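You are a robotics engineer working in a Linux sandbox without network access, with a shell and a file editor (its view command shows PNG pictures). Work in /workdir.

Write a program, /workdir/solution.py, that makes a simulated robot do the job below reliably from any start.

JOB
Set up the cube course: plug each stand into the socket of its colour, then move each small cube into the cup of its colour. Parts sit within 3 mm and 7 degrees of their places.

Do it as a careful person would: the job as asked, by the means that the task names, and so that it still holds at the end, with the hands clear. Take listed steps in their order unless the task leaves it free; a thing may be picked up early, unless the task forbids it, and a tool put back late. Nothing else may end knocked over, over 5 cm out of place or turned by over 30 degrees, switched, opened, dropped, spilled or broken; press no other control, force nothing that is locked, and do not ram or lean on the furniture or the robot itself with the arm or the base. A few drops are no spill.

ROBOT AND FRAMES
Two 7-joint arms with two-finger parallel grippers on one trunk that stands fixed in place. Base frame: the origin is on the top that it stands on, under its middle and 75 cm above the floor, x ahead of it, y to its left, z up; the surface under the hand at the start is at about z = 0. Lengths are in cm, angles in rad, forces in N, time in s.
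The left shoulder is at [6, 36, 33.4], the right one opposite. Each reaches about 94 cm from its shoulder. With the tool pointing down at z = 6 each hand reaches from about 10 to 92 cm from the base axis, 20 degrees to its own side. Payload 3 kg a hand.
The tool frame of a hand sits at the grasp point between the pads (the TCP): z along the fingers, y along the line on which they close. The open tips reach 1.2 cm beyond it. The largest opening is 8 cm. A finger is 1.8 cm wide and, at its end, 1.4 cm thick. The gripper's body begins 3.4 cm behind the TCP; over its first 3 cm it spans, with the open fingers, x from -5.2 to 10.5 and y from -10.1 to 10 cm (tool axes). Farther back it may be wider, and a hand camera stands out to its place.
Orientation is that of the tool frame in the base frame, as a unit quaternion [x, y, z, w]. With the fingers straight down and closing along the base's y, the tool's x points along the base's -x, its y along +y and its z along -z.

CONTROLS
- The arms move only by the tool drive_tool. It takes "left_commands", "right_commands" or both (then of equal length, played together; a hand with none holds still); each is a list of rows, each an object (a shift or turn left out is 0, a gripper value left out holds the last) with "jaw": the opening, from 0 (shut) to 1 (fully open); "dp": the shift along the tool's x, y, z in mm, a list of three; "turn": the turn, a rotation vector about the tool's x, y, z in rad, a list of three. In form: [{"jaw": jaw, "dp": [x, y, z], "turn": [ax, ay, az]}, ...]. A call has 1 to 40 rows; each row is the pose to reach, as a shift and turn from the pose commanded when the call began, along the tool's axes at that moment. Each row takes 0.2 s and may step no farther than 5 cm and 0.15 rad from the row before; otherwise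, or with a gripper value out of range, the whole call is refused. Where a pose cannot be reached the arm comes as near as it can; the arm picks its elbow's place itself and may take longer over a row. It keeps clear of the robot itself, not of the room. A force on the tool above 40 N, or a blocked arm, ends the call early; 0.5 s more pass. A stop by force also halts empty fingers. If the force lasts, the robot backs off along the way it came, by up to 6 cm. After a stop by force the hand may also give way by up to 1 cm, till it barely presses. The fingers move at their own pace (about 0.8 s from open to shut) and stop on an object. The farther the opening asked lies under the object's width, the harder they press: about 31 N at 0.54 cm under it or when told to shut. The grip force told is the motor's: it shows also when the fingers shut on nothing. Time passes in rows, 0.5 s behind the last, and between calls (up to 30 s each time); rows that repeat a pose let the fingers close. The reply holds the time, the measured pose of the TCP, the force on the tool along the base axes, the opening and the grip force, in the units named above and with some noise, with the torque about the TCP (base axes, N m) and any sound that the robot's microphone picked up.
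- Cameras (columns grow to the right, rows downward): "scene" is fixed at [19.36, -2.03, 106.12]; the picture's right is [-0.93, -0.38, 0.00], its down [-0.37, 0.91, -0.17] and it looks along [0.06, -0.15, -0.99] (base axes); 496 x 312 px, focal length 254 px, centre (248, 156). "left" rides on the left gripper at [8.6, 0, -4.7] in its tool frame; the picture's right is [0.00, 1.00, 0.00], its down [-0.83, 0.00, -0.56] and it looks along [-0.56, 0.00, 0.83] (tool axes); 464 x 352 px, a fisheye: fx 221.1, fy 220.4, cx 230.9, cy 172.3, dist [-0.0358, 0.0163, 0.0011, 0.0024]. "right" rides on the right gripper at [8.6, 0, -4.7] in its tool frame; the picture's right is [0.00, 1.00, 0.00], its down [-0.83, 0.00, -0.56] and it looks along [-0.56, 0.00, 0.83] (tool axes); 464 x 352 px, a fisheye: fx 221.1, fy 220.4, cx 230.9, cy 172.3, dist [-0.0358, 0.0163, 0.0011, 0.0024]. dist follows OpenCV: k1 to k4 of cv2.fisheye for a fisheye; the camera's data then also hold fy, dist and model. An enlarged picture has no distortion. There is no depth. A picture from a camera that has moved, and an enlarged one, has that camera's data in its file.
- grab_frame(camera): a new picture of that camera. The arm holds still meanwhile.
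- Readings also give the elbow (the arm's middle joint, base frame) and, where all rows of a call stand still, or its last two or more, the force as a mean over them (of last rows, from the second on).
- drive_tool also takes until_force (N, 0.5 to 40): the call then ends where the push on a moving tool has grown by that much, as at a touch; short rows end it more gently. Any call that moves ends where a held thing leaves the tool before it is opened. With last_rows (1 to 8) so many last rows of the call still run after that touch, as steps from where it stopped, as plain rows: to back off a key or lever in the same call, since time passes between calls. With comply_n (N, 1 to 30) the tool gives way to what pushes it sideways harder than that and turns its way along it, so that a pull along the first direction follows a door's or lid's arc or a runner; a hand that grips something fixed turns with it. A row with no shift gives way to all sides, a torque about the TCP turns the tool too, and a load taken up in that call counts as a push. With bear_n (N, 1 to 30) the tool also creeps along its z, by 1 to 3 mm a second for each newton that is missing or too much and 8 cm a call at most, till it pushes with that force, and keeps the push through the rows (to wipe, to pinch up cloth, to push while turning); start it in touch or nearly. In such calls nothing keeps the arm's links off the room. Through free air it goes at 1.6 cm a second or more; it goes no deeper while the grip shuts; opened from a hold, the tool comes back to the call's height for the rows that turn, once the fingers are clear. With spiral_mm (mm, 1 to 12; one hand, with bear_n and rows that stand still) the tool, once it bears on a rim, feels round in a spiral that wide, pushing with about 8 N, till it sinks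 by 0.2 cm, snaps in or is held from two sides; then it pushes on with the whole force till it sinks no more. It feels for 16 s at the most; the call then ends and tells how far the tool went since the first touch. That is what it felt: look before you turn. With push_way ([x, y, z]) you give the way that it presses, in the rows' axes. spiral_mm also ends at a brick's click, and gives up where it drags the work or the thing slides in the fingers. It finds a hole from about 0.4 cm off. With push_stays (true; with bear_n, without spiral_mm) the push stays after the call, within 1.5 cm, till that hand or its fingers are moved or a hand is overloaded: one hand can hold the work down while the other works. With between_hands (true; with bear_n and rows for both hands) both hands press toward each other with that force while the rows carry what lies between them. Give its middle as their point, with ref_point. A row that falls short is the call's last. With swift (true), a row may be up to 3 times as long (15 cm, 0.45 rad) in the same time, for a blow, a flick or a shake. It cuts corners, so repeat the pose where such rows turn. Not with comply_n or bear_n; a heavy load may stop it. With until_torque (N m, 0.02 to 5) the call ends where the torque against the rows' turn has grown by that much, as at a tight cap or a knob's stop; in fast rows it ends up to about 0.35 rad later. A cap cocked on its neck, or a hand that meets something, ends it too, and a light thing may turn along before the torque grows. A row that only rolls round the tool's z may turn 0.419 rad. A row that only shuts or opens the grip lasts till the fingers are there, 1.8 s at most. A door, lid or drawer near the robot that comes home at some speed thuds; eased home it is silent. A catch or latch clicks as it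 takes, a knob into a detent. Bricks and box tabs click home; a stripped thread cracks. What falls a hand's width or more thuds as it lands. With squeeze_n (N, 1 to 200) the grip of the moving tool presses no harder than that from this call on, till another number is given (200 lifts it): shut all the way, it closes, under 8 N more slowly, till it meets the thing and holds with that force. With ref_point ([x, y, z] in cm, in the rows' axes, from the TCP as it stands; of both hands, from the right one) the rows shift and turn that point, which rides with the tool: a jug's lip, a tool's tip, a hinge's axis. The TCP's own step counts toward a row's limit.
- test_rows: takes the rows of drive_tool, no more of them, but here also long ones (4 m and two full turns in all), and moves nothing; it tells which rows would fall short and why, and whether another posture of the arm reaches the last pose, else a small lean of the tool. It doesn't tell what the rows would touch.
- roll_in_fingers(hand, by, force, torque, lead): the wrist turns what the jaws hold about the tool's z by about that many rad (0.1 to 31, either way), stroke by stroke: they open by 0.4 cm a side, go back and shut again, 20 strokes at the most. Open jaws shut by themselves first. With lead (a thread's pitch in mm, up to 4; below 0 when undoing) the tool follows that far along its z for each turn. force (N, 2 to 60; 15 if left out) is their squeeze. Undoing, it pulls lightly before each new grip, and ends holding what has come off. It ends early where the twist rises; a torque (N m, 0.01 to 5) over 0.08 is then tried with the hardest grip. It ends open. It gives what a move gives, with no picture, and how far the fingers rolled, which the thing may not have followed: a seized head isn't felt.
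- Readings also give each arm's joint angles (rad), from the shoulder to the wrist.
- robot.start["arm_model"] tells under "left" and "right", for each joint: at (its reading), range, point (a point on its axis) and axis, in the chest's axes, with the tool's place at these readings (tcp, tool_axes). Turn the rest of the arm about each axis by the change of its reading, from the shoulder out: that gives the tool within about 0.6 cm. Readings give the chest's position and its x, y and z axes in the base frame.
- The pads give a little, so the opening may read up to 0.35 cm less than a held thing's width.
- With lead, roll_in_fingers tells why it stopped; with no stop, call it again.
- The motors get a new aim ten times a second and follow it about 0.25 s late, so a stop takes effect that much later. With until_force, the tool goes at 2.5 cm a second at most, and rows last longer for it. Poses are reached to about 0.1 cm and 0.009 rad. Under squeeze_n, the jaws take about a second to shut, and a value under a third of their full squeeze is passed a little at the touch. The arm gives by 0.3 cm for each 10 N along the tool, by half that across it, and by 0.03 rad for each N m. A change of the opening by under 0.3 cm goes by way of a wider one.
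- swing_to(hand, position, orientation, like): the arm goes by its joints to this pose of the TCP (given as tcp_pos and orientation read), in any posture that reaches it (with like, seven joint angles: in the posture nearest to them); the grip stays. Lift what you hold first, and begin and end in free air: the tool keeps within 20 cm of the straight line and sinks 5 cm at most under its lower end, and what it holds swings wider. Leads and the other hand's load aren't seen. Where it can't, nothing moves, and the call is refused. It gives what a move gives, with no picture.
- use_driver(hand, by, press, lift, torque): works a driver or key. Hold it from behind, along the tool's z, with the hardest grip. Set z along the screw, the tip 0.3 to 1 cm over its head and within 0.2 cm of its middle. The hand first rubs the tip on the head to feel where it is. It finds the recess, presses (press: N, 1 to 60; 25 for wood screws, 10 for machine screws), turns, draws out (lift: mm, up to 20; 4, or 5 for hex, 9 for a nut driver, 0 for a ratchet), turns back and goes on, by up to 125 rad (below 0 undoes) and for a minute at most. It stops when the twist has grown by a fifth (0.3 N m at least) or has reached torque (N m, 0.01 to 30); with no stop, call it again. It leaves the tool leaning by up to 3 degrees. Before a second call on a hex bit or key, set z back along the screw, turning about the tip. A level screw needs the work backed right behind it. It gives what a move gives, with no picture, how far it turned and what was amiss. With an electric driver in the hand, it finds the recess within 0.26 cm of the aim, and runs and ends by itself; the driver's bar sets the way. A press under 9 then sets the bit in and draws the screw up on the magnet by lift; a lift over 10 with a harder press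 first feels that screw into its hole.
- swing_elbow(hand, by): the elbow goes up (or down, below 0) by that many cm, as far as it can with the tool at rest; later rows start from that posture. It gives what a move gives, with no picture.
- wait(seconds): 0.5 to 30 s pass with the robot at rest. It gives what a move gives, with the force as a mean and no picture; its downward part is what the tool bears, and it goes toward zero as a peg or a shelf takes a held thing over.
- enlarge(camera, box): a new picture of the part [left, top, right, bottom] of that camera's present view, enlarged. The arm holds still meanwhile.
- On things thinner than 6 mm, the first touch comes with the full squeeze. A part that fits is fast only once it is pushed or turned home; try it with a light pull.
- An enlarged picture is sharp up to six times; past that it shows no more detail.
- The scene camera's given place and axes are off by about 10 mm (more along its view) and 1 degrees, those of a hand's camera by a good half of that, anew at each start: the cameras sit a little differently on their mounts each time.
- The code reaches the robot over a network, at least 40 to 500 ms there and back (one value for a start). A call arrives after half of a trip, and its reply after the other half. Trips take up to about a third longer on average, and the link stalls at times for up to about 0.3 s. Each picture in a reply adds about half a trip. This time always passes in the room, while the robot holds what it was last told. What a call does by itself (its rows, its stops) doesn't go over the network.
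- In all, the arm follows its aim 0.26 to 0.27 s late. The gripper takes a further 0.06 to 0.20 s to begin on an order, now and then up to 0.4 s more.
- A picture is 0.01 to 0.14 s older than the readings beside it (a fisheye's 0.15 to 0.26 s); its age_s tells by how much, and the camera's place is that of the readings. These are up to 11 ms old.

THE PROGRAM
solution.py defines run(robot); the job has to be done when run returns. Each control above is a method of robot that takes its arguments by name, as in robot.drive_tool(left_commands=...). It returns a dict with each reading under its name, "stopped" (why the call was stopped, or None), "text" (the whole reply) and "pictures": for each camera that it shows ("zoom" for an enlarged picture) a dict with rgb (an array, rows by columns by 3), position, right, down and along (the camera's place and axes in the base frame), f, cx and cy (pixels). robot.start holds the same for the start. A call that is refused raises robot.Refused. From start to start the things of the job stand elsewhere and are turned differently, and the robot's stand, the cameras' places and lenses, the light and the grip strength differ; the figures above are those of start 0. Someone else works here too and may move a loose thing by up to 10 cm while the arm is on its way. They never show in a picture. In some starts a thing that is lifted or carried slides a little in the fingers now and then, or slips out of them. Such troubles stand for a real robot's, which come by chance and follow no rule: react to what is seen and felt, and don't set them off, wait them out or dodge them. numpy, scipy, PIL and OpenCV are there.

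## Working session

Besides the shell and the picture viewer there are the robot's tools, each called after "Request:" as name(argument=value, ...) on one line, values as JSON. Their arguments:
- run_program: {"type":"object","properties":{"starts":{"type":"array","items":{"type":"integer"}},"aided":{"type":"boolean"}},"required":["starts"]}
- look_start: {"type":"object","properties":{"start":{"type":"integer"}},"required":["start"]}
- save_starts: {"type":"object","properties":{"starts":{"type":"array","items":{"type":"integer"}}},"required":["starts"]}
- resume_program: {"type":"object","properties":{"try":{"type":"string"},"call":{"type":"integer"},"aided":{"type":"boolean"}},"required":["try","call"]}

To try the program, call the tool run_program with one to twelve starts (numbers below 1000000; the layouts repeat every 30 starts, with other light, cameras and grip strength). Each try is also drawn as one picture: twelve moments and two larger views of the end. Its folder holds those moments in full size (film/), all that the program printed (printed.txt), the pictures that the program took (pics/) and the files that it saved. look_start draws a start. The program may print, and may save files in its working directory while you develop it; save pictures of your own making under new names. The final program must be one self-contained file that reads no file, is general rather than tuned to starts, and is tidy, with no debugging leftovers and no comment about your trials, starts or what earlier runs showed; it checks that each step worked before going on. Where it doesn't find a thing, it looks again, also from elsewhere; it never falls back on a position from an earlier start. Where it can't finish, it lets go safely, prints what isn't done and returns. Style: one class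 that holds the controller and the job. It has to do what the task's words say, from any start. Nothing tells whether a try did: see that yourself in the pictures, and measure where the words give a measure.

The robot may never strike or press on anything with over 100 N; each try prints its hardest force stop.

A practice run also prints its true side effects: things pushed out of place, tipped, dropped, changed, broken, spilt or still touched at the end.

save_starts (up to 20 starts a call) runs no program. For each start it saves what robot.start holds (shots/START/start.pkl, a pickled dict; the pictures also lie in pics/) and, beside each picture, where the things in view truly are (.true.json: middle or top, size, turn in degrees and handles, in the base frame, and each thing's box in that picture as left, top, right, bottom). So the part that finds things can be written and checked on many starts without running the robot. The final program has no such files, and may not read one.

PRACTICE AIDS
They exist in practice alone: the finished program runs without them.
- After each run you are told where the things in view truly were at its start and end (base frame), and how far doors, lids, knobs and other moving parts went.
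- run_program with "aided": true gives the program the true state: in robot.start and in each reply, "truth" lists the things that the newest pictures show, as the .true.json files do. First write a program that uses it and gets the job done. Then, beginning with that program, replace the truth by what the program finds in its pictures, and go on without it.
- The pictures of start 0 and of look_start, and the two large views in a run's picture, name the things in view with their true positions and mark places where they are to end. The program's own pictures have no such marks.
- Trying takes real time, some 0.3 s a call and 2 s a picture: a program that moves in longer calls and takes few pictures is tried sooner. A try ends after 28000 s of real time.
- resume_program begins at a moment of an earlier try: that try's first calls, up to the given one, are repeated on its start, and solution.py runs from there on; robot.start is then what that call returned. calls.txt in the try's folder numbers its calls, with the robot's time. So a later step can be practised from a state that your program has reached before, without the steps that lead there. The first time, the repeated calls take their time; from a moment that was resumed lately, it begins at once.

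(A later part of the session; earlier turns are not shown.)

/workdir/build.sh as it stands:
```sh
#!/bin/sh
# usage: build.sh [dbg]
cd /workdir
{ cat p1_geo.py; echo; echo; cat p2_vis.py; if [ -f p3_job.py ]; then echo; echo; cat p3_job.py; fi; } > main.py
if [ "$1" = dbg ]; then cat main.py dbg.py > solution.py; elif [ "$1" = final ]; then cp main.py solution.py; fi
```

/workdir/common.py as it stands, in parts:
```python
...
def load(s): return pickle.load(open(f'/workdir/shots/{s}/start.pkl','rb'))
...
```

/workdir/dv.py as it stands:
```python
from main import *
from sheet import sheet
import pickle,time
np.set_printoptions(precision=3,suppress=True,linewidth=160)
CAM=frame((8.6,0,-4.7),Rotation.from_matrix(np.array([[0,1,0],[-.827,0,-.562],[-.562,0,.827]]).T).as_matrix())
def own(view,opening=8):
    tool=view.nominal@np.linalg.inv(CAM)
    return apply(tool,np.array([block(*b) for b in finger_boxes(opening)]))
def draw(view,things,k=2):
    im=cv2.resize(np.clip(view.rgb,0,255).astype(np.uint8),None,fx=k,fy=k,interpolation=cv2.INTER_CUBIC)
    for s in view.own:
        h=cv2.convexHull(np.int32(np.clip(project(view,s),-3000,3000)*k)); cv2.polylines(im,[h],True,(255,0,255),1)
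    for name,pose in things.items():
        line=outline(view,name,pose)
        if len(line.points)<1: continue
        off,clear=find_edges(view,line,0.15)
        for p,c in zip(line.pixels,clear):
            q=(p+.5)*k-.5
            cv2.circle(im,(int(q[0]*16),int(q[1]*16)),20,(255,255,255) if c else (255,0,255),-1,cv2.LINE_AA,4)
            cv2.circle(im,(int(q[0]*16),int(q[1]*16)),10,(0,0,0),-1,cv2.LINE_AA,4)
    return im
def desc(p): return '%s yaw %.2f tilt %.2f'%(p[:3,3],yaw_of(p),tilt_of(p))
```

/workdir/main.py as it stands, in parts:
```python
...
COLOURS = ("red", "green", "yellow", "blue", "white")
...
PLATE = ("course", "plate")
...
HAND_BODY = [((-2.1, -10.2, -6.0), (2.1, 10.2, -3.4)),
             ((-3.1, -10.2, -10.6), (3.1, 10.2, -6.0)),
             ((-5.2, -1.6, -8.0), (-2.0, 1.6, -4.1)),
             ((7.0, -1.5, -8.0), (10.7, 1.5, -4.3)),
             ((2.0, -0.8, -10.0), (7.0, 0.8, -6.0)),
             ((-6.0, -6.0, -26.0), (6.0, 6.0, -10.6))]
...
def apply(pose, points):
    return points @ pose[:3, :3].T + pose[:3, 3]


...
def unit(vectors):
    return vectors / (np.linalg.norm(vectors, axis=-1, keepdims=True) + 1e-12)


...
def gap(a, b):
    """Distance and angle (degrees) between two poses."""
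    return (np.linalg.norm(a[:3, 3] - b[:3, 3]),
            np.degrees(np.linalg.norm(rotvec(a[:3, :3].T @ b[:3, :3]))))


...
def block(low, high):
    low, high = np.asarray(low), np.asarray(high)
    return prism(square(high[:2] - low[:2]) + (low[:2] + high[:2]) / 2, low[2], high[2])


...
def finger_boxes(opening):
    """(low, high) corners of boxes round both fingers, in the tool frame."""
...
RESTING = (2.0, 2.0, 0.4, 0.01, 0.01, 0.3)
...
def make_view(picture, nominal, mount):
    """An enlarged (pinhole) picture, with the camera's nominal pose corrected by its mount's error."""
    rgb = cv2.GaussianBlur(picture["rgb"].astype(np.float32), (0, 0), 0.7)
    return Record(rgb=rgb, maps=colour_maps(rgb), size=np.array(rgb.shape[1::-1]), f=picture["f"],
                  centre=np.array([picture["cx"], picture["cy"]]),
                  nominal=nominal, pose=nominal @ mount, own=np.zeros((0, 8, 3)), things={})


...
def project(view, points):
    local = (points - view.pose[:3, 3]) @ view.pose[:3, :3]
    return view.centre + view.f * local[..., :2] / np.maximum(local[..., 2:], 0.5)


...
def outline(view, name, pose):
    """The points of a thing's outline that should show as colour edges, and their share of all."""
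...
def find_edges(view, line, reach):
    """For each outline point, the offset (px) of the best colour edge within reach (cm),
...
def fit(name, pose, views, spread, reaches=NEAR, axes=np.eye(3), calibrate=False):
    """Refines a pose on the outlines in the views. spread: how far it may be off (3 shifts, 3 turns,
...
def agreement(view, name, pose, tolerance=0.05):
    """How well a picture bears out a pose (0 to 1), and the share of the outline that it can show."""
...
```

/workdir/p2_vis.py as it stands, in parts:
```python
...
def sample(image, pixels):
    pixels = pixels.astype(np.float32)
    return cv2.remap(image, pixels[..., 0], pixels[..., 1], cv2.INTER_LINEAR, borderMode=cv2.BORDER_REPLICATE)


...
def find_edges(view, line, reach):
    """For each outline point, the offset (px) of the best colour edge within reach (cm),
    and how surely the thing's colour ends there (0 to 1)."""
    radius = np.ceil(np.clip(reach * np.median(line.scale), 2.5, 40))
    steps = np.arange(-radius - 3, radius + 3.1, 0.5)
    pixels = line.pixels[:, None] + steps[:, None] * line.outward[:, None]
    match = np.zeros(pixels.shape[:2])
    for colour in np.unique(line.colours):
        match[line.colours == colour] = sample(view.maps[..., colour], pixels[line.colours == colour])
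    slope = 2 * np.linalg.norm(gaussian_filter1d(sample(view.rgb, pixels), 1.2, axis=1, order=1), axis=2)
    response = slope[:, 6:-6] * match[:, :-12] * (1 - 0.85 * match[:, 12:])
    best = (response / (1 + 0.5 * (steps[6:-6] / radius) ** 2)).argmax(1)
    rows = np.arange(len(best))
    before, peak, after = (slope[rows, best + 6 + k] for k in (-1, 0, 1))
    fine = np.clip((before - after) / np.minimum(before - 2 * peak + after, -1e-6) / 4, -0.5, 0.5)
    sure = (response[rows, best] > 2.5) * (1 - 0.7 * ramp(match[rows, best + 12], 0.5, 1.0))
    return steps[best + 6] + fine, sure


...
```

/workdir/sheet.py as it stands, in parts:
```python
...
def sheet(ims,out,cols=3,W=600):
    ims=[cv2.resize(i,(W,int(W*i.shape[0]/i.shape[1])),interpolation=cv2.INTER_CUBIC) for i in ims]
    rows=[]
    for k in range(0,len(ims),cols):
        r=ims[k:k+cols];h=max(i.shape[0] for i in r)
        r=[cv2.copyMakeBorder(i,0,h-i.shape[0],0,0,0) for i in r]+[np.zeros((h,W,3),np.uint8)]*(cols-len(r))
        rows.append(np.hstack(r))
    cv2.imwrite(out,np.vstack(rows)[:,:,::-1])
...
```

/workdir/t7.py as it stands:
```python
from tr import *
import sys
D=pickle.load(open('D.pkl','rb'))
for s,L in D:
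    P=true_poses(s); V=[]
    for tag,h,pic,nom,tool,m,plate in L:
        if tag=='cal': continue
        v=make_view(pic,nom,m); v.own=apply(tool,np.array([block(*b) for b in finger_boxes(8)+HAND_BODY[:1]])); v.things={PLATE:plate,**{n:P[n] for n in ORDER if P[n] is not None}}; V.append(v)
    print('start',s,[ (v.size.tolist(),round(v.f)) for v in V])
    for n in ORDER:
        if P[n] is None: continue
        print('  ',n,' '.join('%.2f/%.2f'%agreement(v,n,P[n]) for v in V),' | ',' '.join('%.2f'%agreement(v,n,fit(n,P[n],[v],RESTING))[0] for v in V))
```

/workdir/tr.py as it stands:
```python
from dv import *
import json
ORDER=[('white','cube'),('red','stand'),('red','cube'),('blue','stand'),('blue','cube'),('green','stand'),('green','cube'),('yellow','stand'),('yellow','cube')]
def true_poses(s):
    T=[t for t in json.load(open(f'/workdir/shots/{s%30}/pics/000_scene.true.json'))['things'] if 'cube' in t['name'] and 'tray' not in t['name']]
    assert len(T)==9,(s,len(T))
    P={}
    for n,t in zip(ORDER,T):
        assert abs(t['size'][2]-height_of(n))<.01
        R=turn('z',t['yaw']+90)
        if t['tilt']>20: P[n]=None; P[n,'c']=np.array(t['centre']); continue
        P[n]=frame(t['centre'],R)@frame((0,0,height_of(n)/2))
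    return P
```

```bash
cd /workdir && export OMP_NUM_THREADS=1 OPENBLAS_NUM_THREADS=1 && cat > t8.py <<'EOF'
from tr import *
import sys
D=pickle.load(open('D.pkl','rb'))
ims=[]
def crop(v,n,p,k=6,r=45):
    c=project(v,apply(p,np.array([0,0,-2.]))); 
    im=cv2.resize(np.clip(v.rgb,0,255).astype(np.uint8),None,fx=k,fy=k,interpolation=cv2.INTER_CUBIC)
    line=outline(v,n,p); off,sure=find_edges(v,line,0.2)
    for q,o,w,s in zip(line.pixels,off,line.outward,sure):
        a=(q+.5)*k-.5; b=(q+o*w+.5)*k-.5
        cv2.circle(im,tuple(np.int32(a)),2,(0,0,0),-1); cv2.circle(im,tuple(np.int32(b)),2,(255,255,255) if s>.8 else (255,0,255),-1)
    im=cv2.copyMakeBorder(im,r*k,r*k,r*k,r*k,cv2.BORDER_CONSTANT)
    x,y=np.int32(np.clip(c,0,463)*k); im=im[y:y+2*r*k,x:x+2*r*k].copy()
    cv2.putText(im,'%.2f'%agreement(v,n,p)[0],(5,25),0,1,(255,0,255),2)
    return im
for s,L in [D[0],D[5],D[4]]:
    P=true_poses(s); V=[]
    for tag,h,pic,nom,tool,m,plate in L:
        if tag=='cal': continue
        v=make_view(pic,nom,m); v.own=apply(tool,np.array([block(*b) for b in finger_boxes(8)+HAND_BODY[:1]])); v.things={PLATE:plate,**{n:P[n] for n in ORDER if P[n] is not None}}; V.append(v)
    for n,i in ((('green','stand'),0),(('green','stand'),1),(('yellow','stand'),3),(('blue','cube'),0)):
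        ims.append(crop(V[i],n,fit(n,P[n],[V[i]],RESTING)))
sheet(ims,'v/s.png',4,480)
EOF
python t8.py; head -c 1200 shots/6/pics/000_scene.true.json
```

```text
{"time_s": 0.0, "things": [{"name": "small cube", "centre": [53.4, -55.8, 2.0], "size": [4.0, 4.0, 4.0], "yaw": -59.0, "tilt": 0, "foot_top_z": [0.0, 4.0], "box": [203, 259, 219, 274]}, {"name": "cube stand", "centre": [34.8, -13.6, 1.7], "size": [4.7, 4.7, 4.8], "yaw": 91.0, "tilt": 64, "foot_top_z": [-1.5, 4.9], "box": [248, 143, 264, 158]}, {"name": "small cube", "centre": [45.3, -50.6, 2.0], "size": [4.0, 4.0, 4.0], "yaw": 80.0, "tilt": 0, "foot_top_z": [0.0, 4.0], "box": [199, 230, 215, 246]}, {"name": "cube stand", "centre": [39.7, -21.7, 4.8], "size": [4.7, 4.7, 8.4], "yaw": -89.0, "tilt": 0, "foot_top_z": [0.6, 9.0], "box": [243, 160, 262, 178]}, {"name": "small blue cube", "centre": [23.5, -0.1, 2.2], "size": [4.0, 4.0, 4.0], "yaw": -138.0, "tilt": 0, "foot_top_z": [0.2, 4.2], "box": [256, 106, 267, 119]}, {"name": "cube stand", "centre": [39.8, -28.1, 3.6], "size": [4.7, 4.7, 6.0], "yaw": -179.0, "tilt": 0, "foot_top_z": [0.6, 6.6], "box": [231, 174, 249, 192]}, {"name": "small cube", "centre": [51.2, -12.1, 2.0], "size": [4.0, 4.0, 4.0], "yaw": -167.0, "tilt": 0, "foot_top_z": [0.0, 4.0], "box": [283, 169, 298, 185]}, {"name": "cube stand", "centre": [39.9, -34.5, 4.2], 
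```

View /workdir/v/s.png

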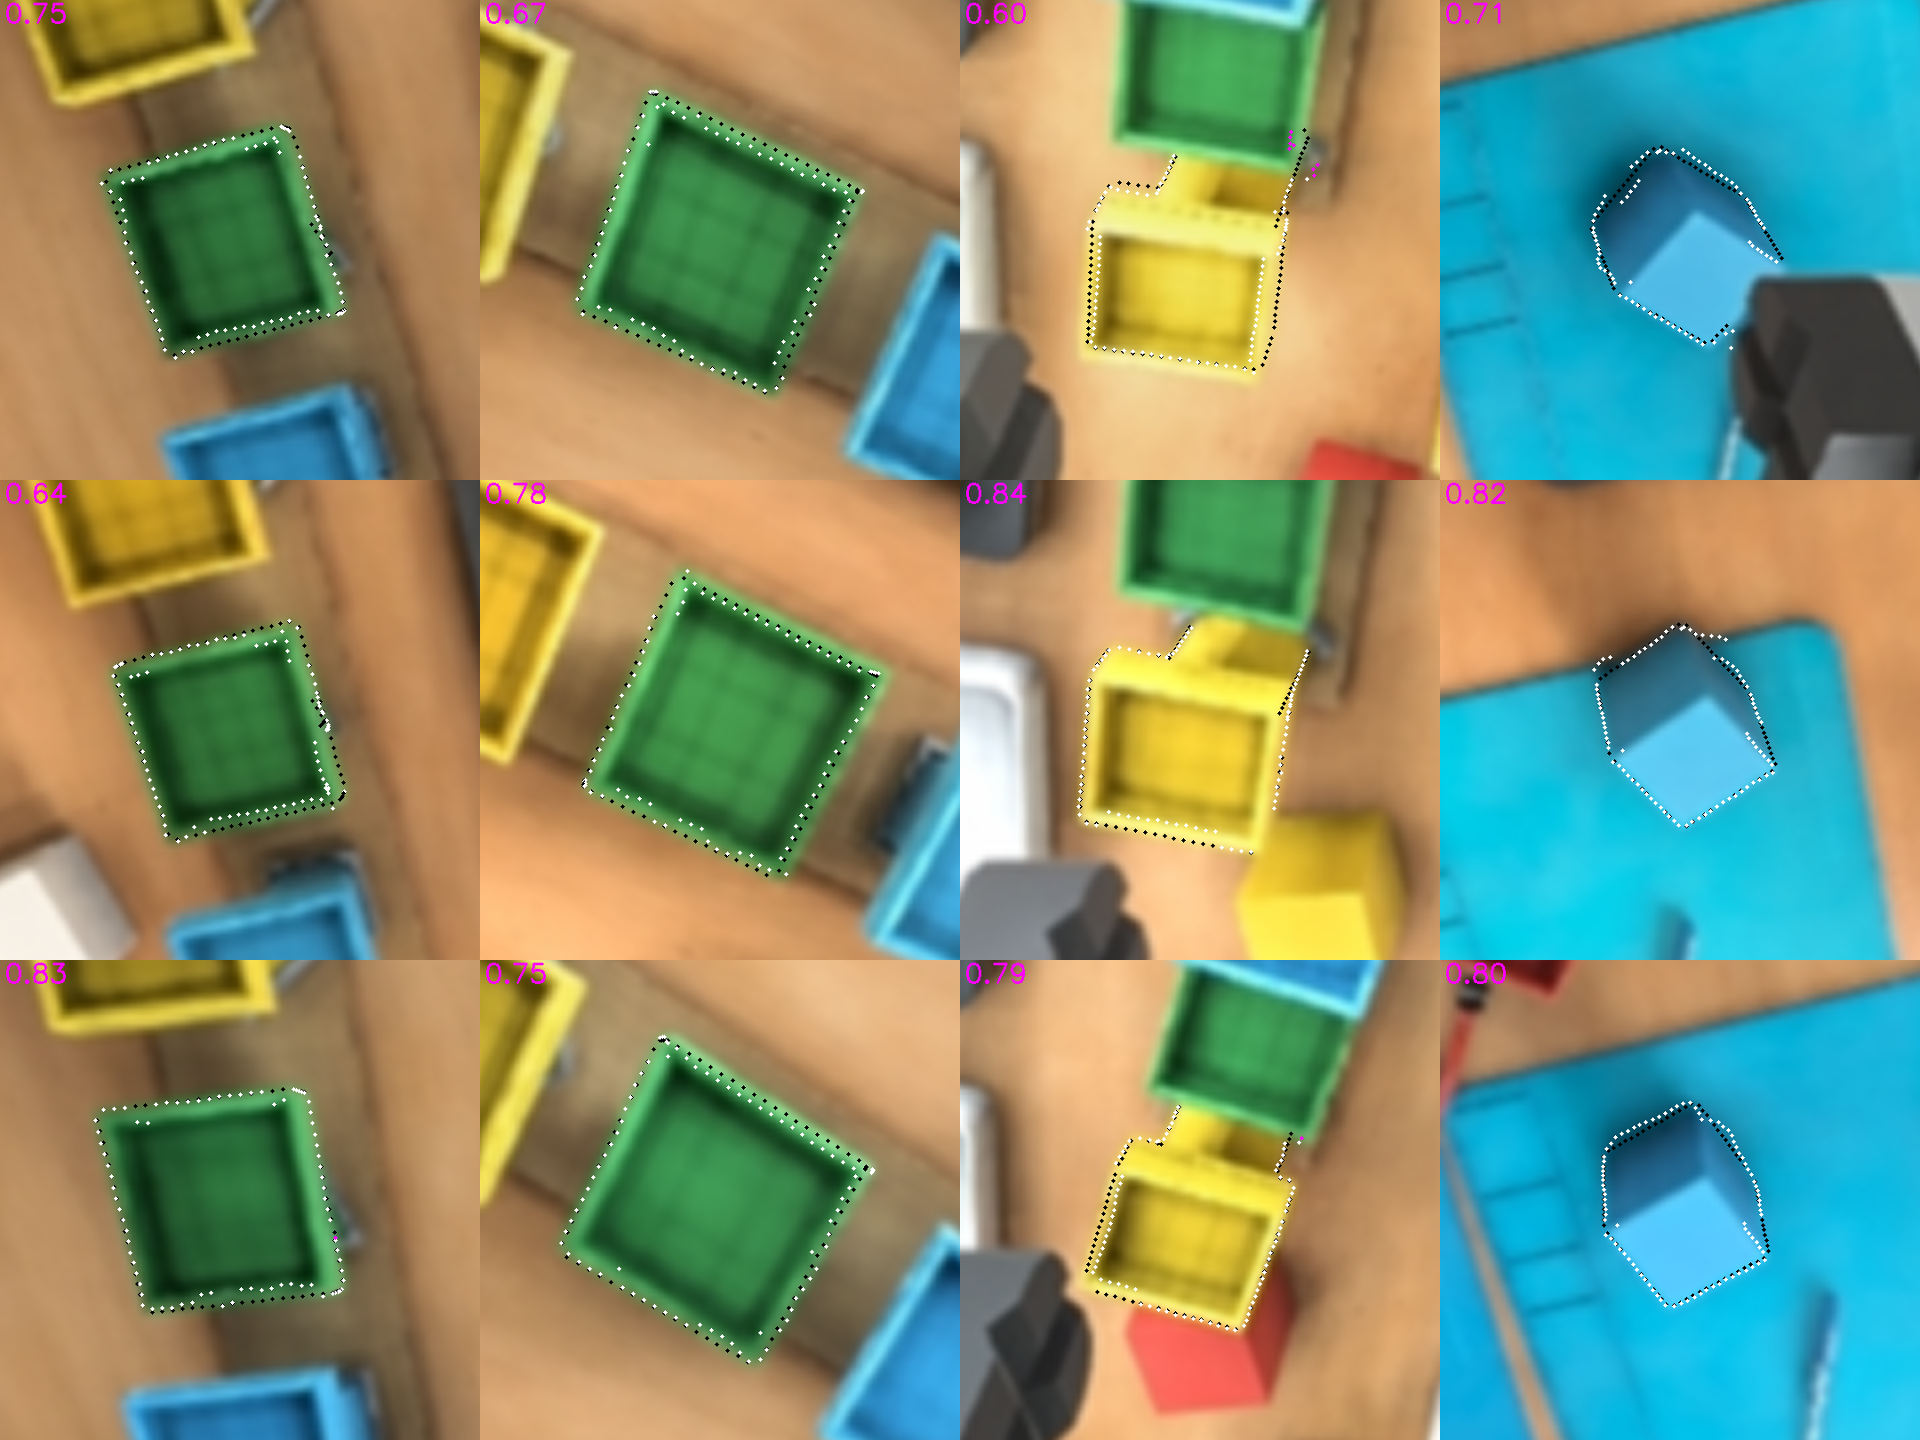

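```bash
cd /workdir && export OMP_NUM_THREADS=1 OPENBLAS_NUM_THREADS=1 && python - <<'EOF'
s=open('p2_vis.py').read()
old=s[s.index("    slope = 2 * np.linalg.norm(gaussian_filter1d"):s.index("    response = slope")]
new='''    profiles = sample(view.rgb, pixels)
    change = 2 * gaussian_filter1d(profiles, 1.2, axis=1, order=1)
    # A change along the thing's own colour is mostly shading, unless the thing is white.
    tint = unit((profiles * match[..., None]).sum(1, keepdims=True))
    shading = (change * tint).sum(2, keepdims=True) * (line.colours != COLOURS.index("white"))[:, None, None]
    slope = np.linalg.norm(change - 0.75 * shading * tint, axis=2)
'''
s=s.replace(old,new).replace("response[rows, best] > 2.5","response[rows, best] > 1.8")
open('p2_vis.py','w').write(s)
EOF
./build.sh && python t7.py | grep -E "start|stand|blue" | cut -c1-140 | head -32; python t8.py
```

```text
start 6 [([464, 464], 224), ([464, 464], 245), ([464, 464], 245), ([464, 464], 246), ([464, 464], 243)]
   ('blue', 'stand') 0.86/1.00 0.80/1.00 0.34/0.10 0.79/1.00 0.22/0.13  |  0.86 0.96 0.99 0.80 0.57
   ('blue', 'cube') 0.81/0.88 0.73/0.41 0.00/0.00 0.70/0.71 0.93/1.00  |  0.88 0.97 0.00 0.98 1.00
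   ('green', 'stand') 0.93/1.00 0.85/1.00 0.31/1.00 0.72/0.78 0.00/0.00  |  0.95 0.95 0.91 0.80 0.00
   ('yellow', 'stand') 0.86/1.00 0.83/1.00 0.57/1.00 0.47/0.97 0.00/0.10  |  0.89 0.86 0.91 0.64 0.00
start 1 [([464, 464], 224), ([464, 464], 245), ([464, 464], 245), ([464, 464], 244), ([464, 464], 244)]
   ('red', 'stand') 0.86/1.00 0.77/1.00 0.29/0.31 0.45/1.00 0.00/0.00  |  0.88 0.95 0.95 0.67 0.00
   ('blue', 'stand') 0.77/1.00 0.84/1.00 0.00/0.00 0.61/1.00 0.70/0.76  |  0.83 0.85 0.00 0.90 0.96
   ('blue', 'cube') 0.65/1.00 0.84/0.22 0.00/0.00 0.58/0.92 0.80/1.00  |  0.85 0.96 0.00 0.96 0.84
   ('green', 'stand') 0.82/1.00 0.87/1.00 0.31/1.00 0.59/0.93 0.00/0.17  |  0.94 0.93 0.95 0.79 0.00
   ('yellow', 'stand') 0.62/1.00 0.69/1.00 0.55/1.00 0.57/0.63 0.14/0.23  |  0.92 0.83 0.92 0.61 0.20
start 11 [([464, 464], 225), ([464, 464], 243), ([464, 464], 244), ([464, 464], 245), ([464, 464], 244)]
   ('blue', 'stand') 0.78/1.00 0.81/1.00 0.00/0.00 0.71/1.00 0.39/0.18  |  0.82 0.90 0.00 0.93 0.89
   ('blue', 'cube') 0.57/1.00 0.64/0.82 0.00/0.00 0.72/1.00 0.81/1.00  |  0.76 0.72 0.00 0.89 0.93
   ('green', 'stand') 0.91/1.00 0.95/1.00 0.69/0.16 0.70/0.78 0.00/0.21  |  0.92 0.96 0.78 0.83 0.00
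   ('yellow', 'stand') 0.77/1.00 0.73/1.00 0.70/1.00 0.56/1.00 0.05/0.43  |  0.82 0.85 0.89 0.81 0.43
start 13 [([464, 464], 223), ([464, 464], 243), ([464, 464], 243), ([464, 464], 245), ([464, 464], 244)]
   ('blue', 'stand') 0.66/1.00 0.74/1.00 0.00/0.00 0.81/1.00 0.00/0.00  |  0.83 0.90 0.00 0.92 0.00
   ('blue', 'cube') 0.51/1.00 0.20/0.43 0.00/0.00 0.28/1.00 0.86/1.00  |  0.91 0.89 0.00 0.73 0.96
   ('green', 'stand') 0.75/1.00 0.97/1.00 0.34/0.17 0.72/0.81 0.00/0.21  |  0.95 0.99 0.57 0.81 0.00
   ('yellow', 'stand') 0.72/1.00 0.84/1.00 0.34/1.00 0.57/0.90 0.06/0.31  |  0.82 0.85 0.85 0.93 0.01
start 18 [([464, 464], 224), ([464, 464], 243), ([464, 464], 245), ([464, 464], 244), ([464, 464], 242)]
   ('red', 'stand') 0.68/1.00 0.74/1.00 0.00/0.00 0.87/1.00 0.85/0.98  |  0.86 0.92 0.00 0.94 0.91
   ('blue', 'stand') 0.75/1.00 0.75/1.00 0.19/0.10 0.79/1.00 0.00/0.00  |  0.87 0.96 0.99 0.88 0.00
   ('blue', 'cube') 0.62/1.00 0.62/1.00 0.00/0.00 0.75/1.00 0.97/1.00  |  0.89 0.93 0.00 0.92 0.97
   ('green', 'stand') 0.84/1.00 0.83/1.00 0.22/0.97 0.77/0.67 0.00/0.11  |  0.93 0.89 0.89 0.84 0.00
   ('yellow', 'stand') 0.81/1.00 0.65/1.00 0.65/1.00 0.56/0.89 0.26/0.37  |  0.96 0.85 0.85 0.81 0.68
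start 20 [([464, 464], 225), ([464, 464], 245), ([464, 464], 244), ([464, 464], 244), ([464, 464], 245)]
   ('blue', 'stand') 0.69/1.00 0.84/1.00 0.00/0.00 0.86/1.00 0.82/0.34  |  0.80 0.92 0.00 0.87 0.93
   ('blue', 'cube') 0.61/1.00 0.39/0.42 0.00/0.00 0.74/1.00 0.88/1.00  |  0.85 0.85 0.00 0.81 0.98
   ('green', 'stand') 0.88/1.00 0.96/1.00 0.00/0.00 0.79/0.79 0.00/0.00  |  0.94 0.98 0.00 0.85 0.00
   ('yellow', 'stand') 0.81/1.00 0.81/1.00 0.71/0.90 0.66/0.93 0.00/0.11  |  0.84 0.83 0.87 0.69 0.00
```

View /workdir/v/s.png

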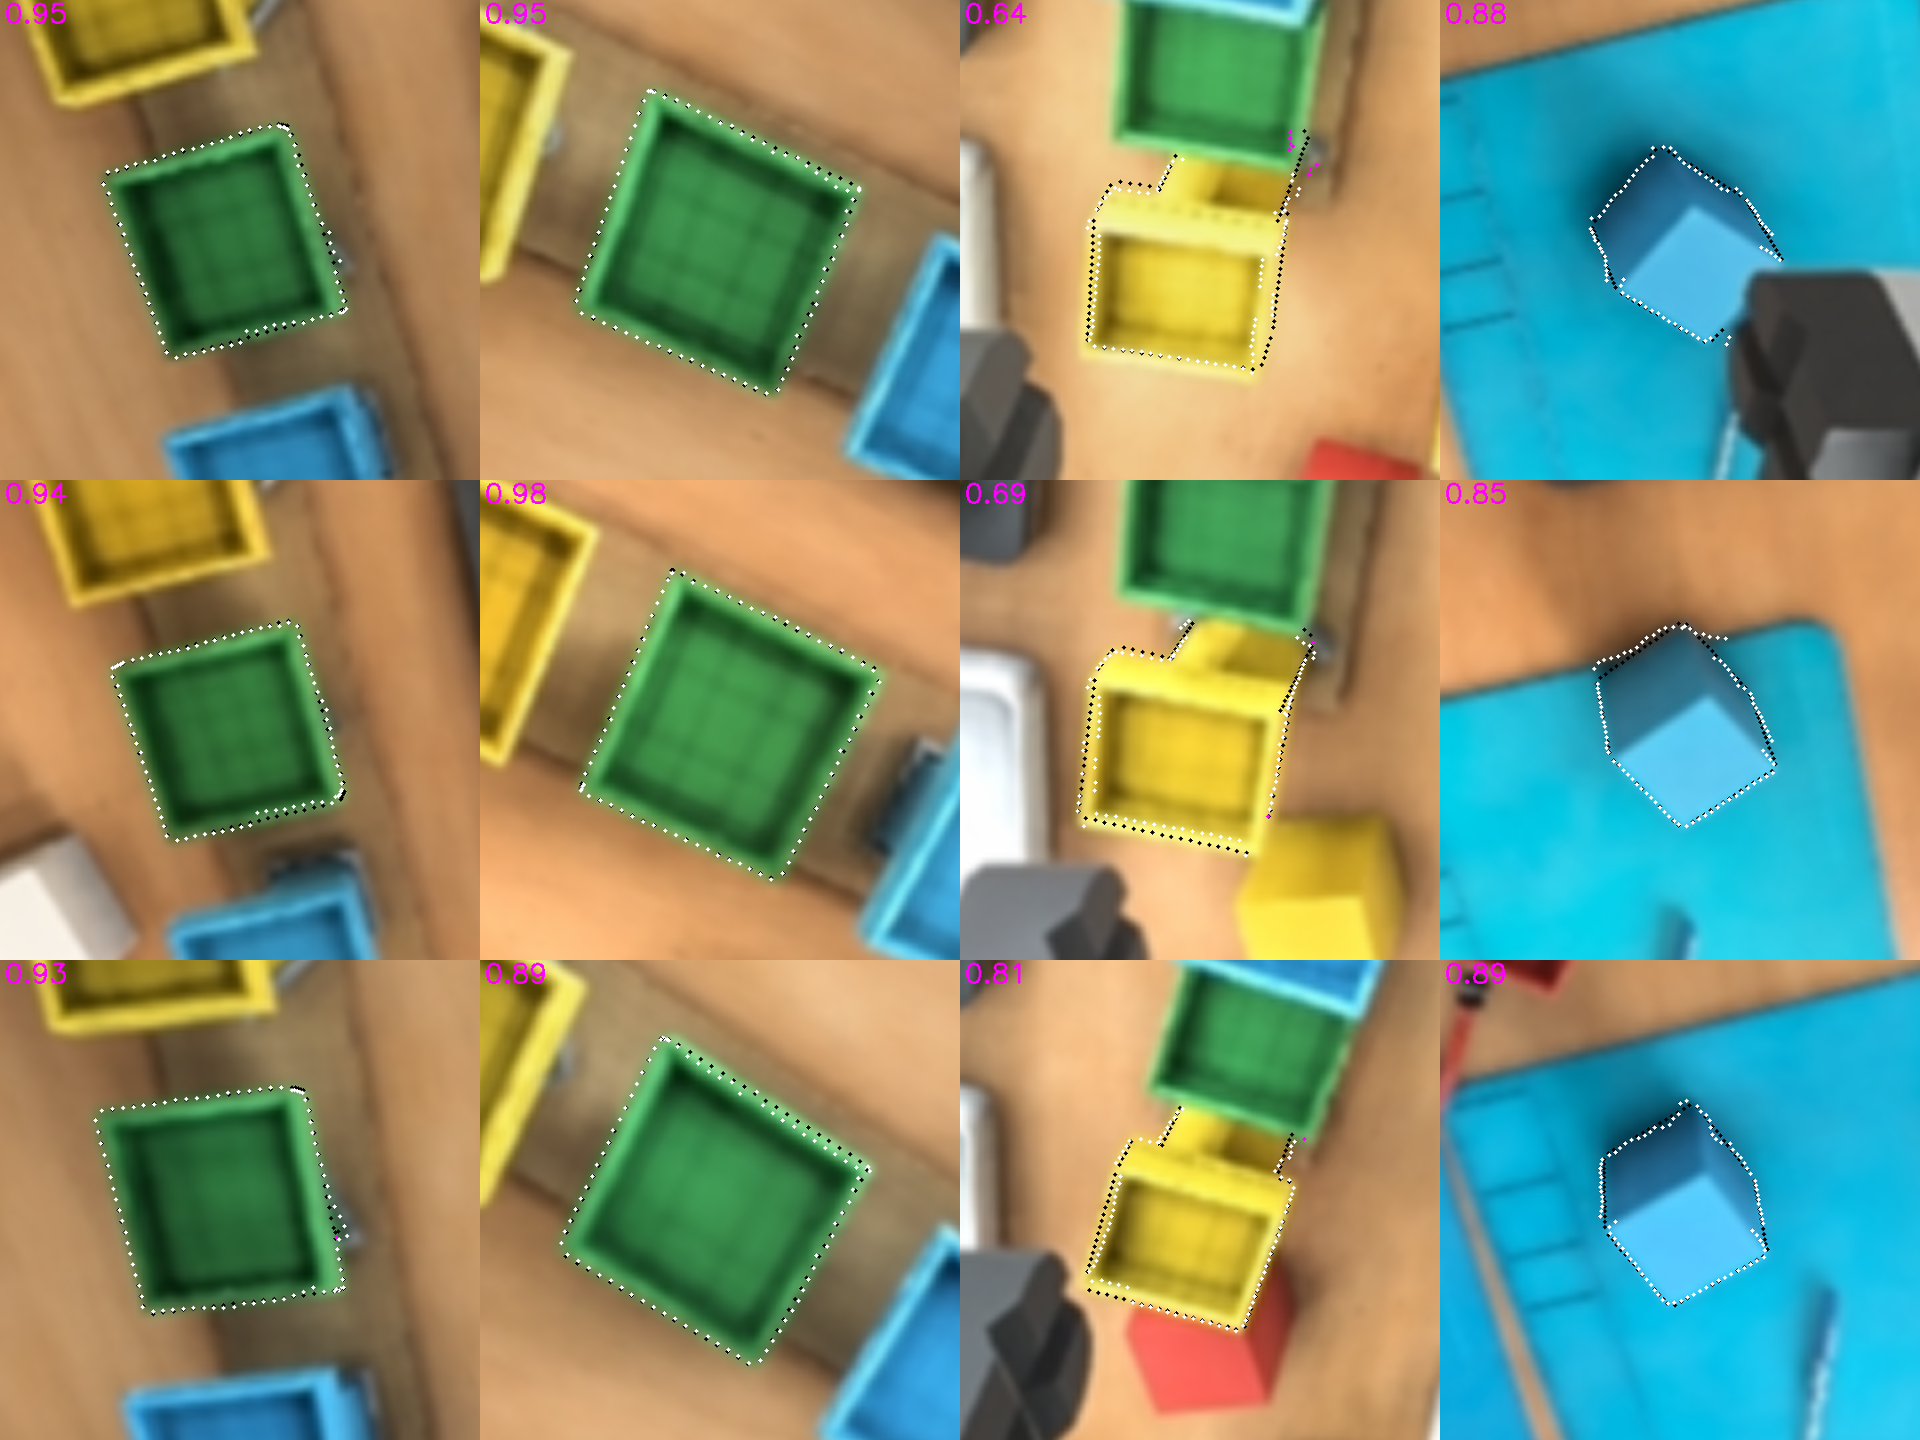

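```bash
cd /workdir && export OMP_NUM_THREADS=1 OPENBLAS_NUM_THREADS=1 && python - <<'EOF'
s=open('p2_vis.py').read()
s=s.replace('''    response = slope[:, 6:-6] * match[:, :-12] * (1 - 0.85 * match[:, 12:])
''','''    peaks = slope[:, 6:-6] >= np.maximum(slope[:, 5:-7], slope[:, 7:-5])
    response = (slope[:, 6:-6] * (0.4 + 0.6 * peaks) * match[:, :-12]
                * (1 - 0.75 * match[:, 12:]) * (1 - 0.6 * match[:, 9:-3]))
''').replace("response[rows, best] > 1.8","response[rows, best] > 1.2")
open('p2_vis.py','w').write(s)
EOF
./build.sh && cat > t9.py <<'EOF'
from tr import *
import collections
D=pickle.load(open('D.pkl','rb'))
R=collections.defaultdict(list)
for s,L in D:
    P=true_poses(s); V=[]
    for tag,h,pic,nom,tool,m,plate in L:
        v=make_view(pic,nom,m); v.own=apply(tool,np.array([block(*b) for b in finger_boxes(8)+HAND_BODY[:1]])); v.things={PLATE:plate,**{n:P[n] for n in ORDER if P[n] is not None}}
        if tag=='cal': R[PLATE].append((agreement(v,PLATE,plate)[0],0,0,0)); 
        for n in ORDER:
            if P[n] is None or agreement(v,n,P[n])[1]<0.8: continue
            p=fit(n,P[n],[v],RESTING)
            R[n].append((agreement(v,n,p)[0],p[2,3]-P[n][2,3],np.linalg.norm(p[:2,3]-P[n][:2,3]),gap(p,P[n])[1]))
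for n,r in R.items():
    r=np.array(r); print(n,len(r),'score mean %.2f p10 %.2f | dz %.2f sd %.2f | lat %.2f | ang %.1f'%(r[:,0].mean(),np.percentile(r[:,0],10),r[:,1].mean(),r[:,1].std(),r[:,2].mean(),r[:,3].mean()))
EOF
python t9.py
```

```text
('red', 'cube') 19 score mean 0.96 p10 0.91 | dz -0.11 sd 0.13 | lat 0.16 | ang 0.6
('blue', 'stand') 22 score mean 0.90 p10 0.83 | dz -0.20 sd 0.24 | lat 0.13 | ang 0.7
('blue', 'cube') 22 score mean 0.87 p10 0.75 | dz 0.07 sd 0.16 | lat 0.21 | ang 0.7
('green', 'stand') 20 score mean 0.92 p10 0.84 | dz -0.32 sd 0.19 | lat 0.18 | ang 0.5
('green', 'cube') 20 score mean 0.98 p10 0.94 | dz -0.18 sd 0.09 | lat 0.15 | ang 0.6
('yellow', 'stand') 26 score mean 0.92 p10 0.85 | dz -0.04 sd 0.21 | lat 0.14 | ang 0.5
('yellow', 'cube') 22 score mean 0.93 p10 0.86 | dz -0.07 sd 0.20 | lat 0.23 | ang 0.8
('course', 'plate') 42 score mean 0.88 p10 0.84 | dz 0.00 sd 0.00 | lat 0.00 | ang 0.0
('white', 'cube') 23 score mean 0.97 p10 0.93 | dz -0.11 sd 0.12 | lat 0.21 | ang 0.6
('red', 'stand') 9 score mean 0.90 p10 0.85 | dz -0.32 sd 0.21 | lat 0.15 | ang 0.7
```

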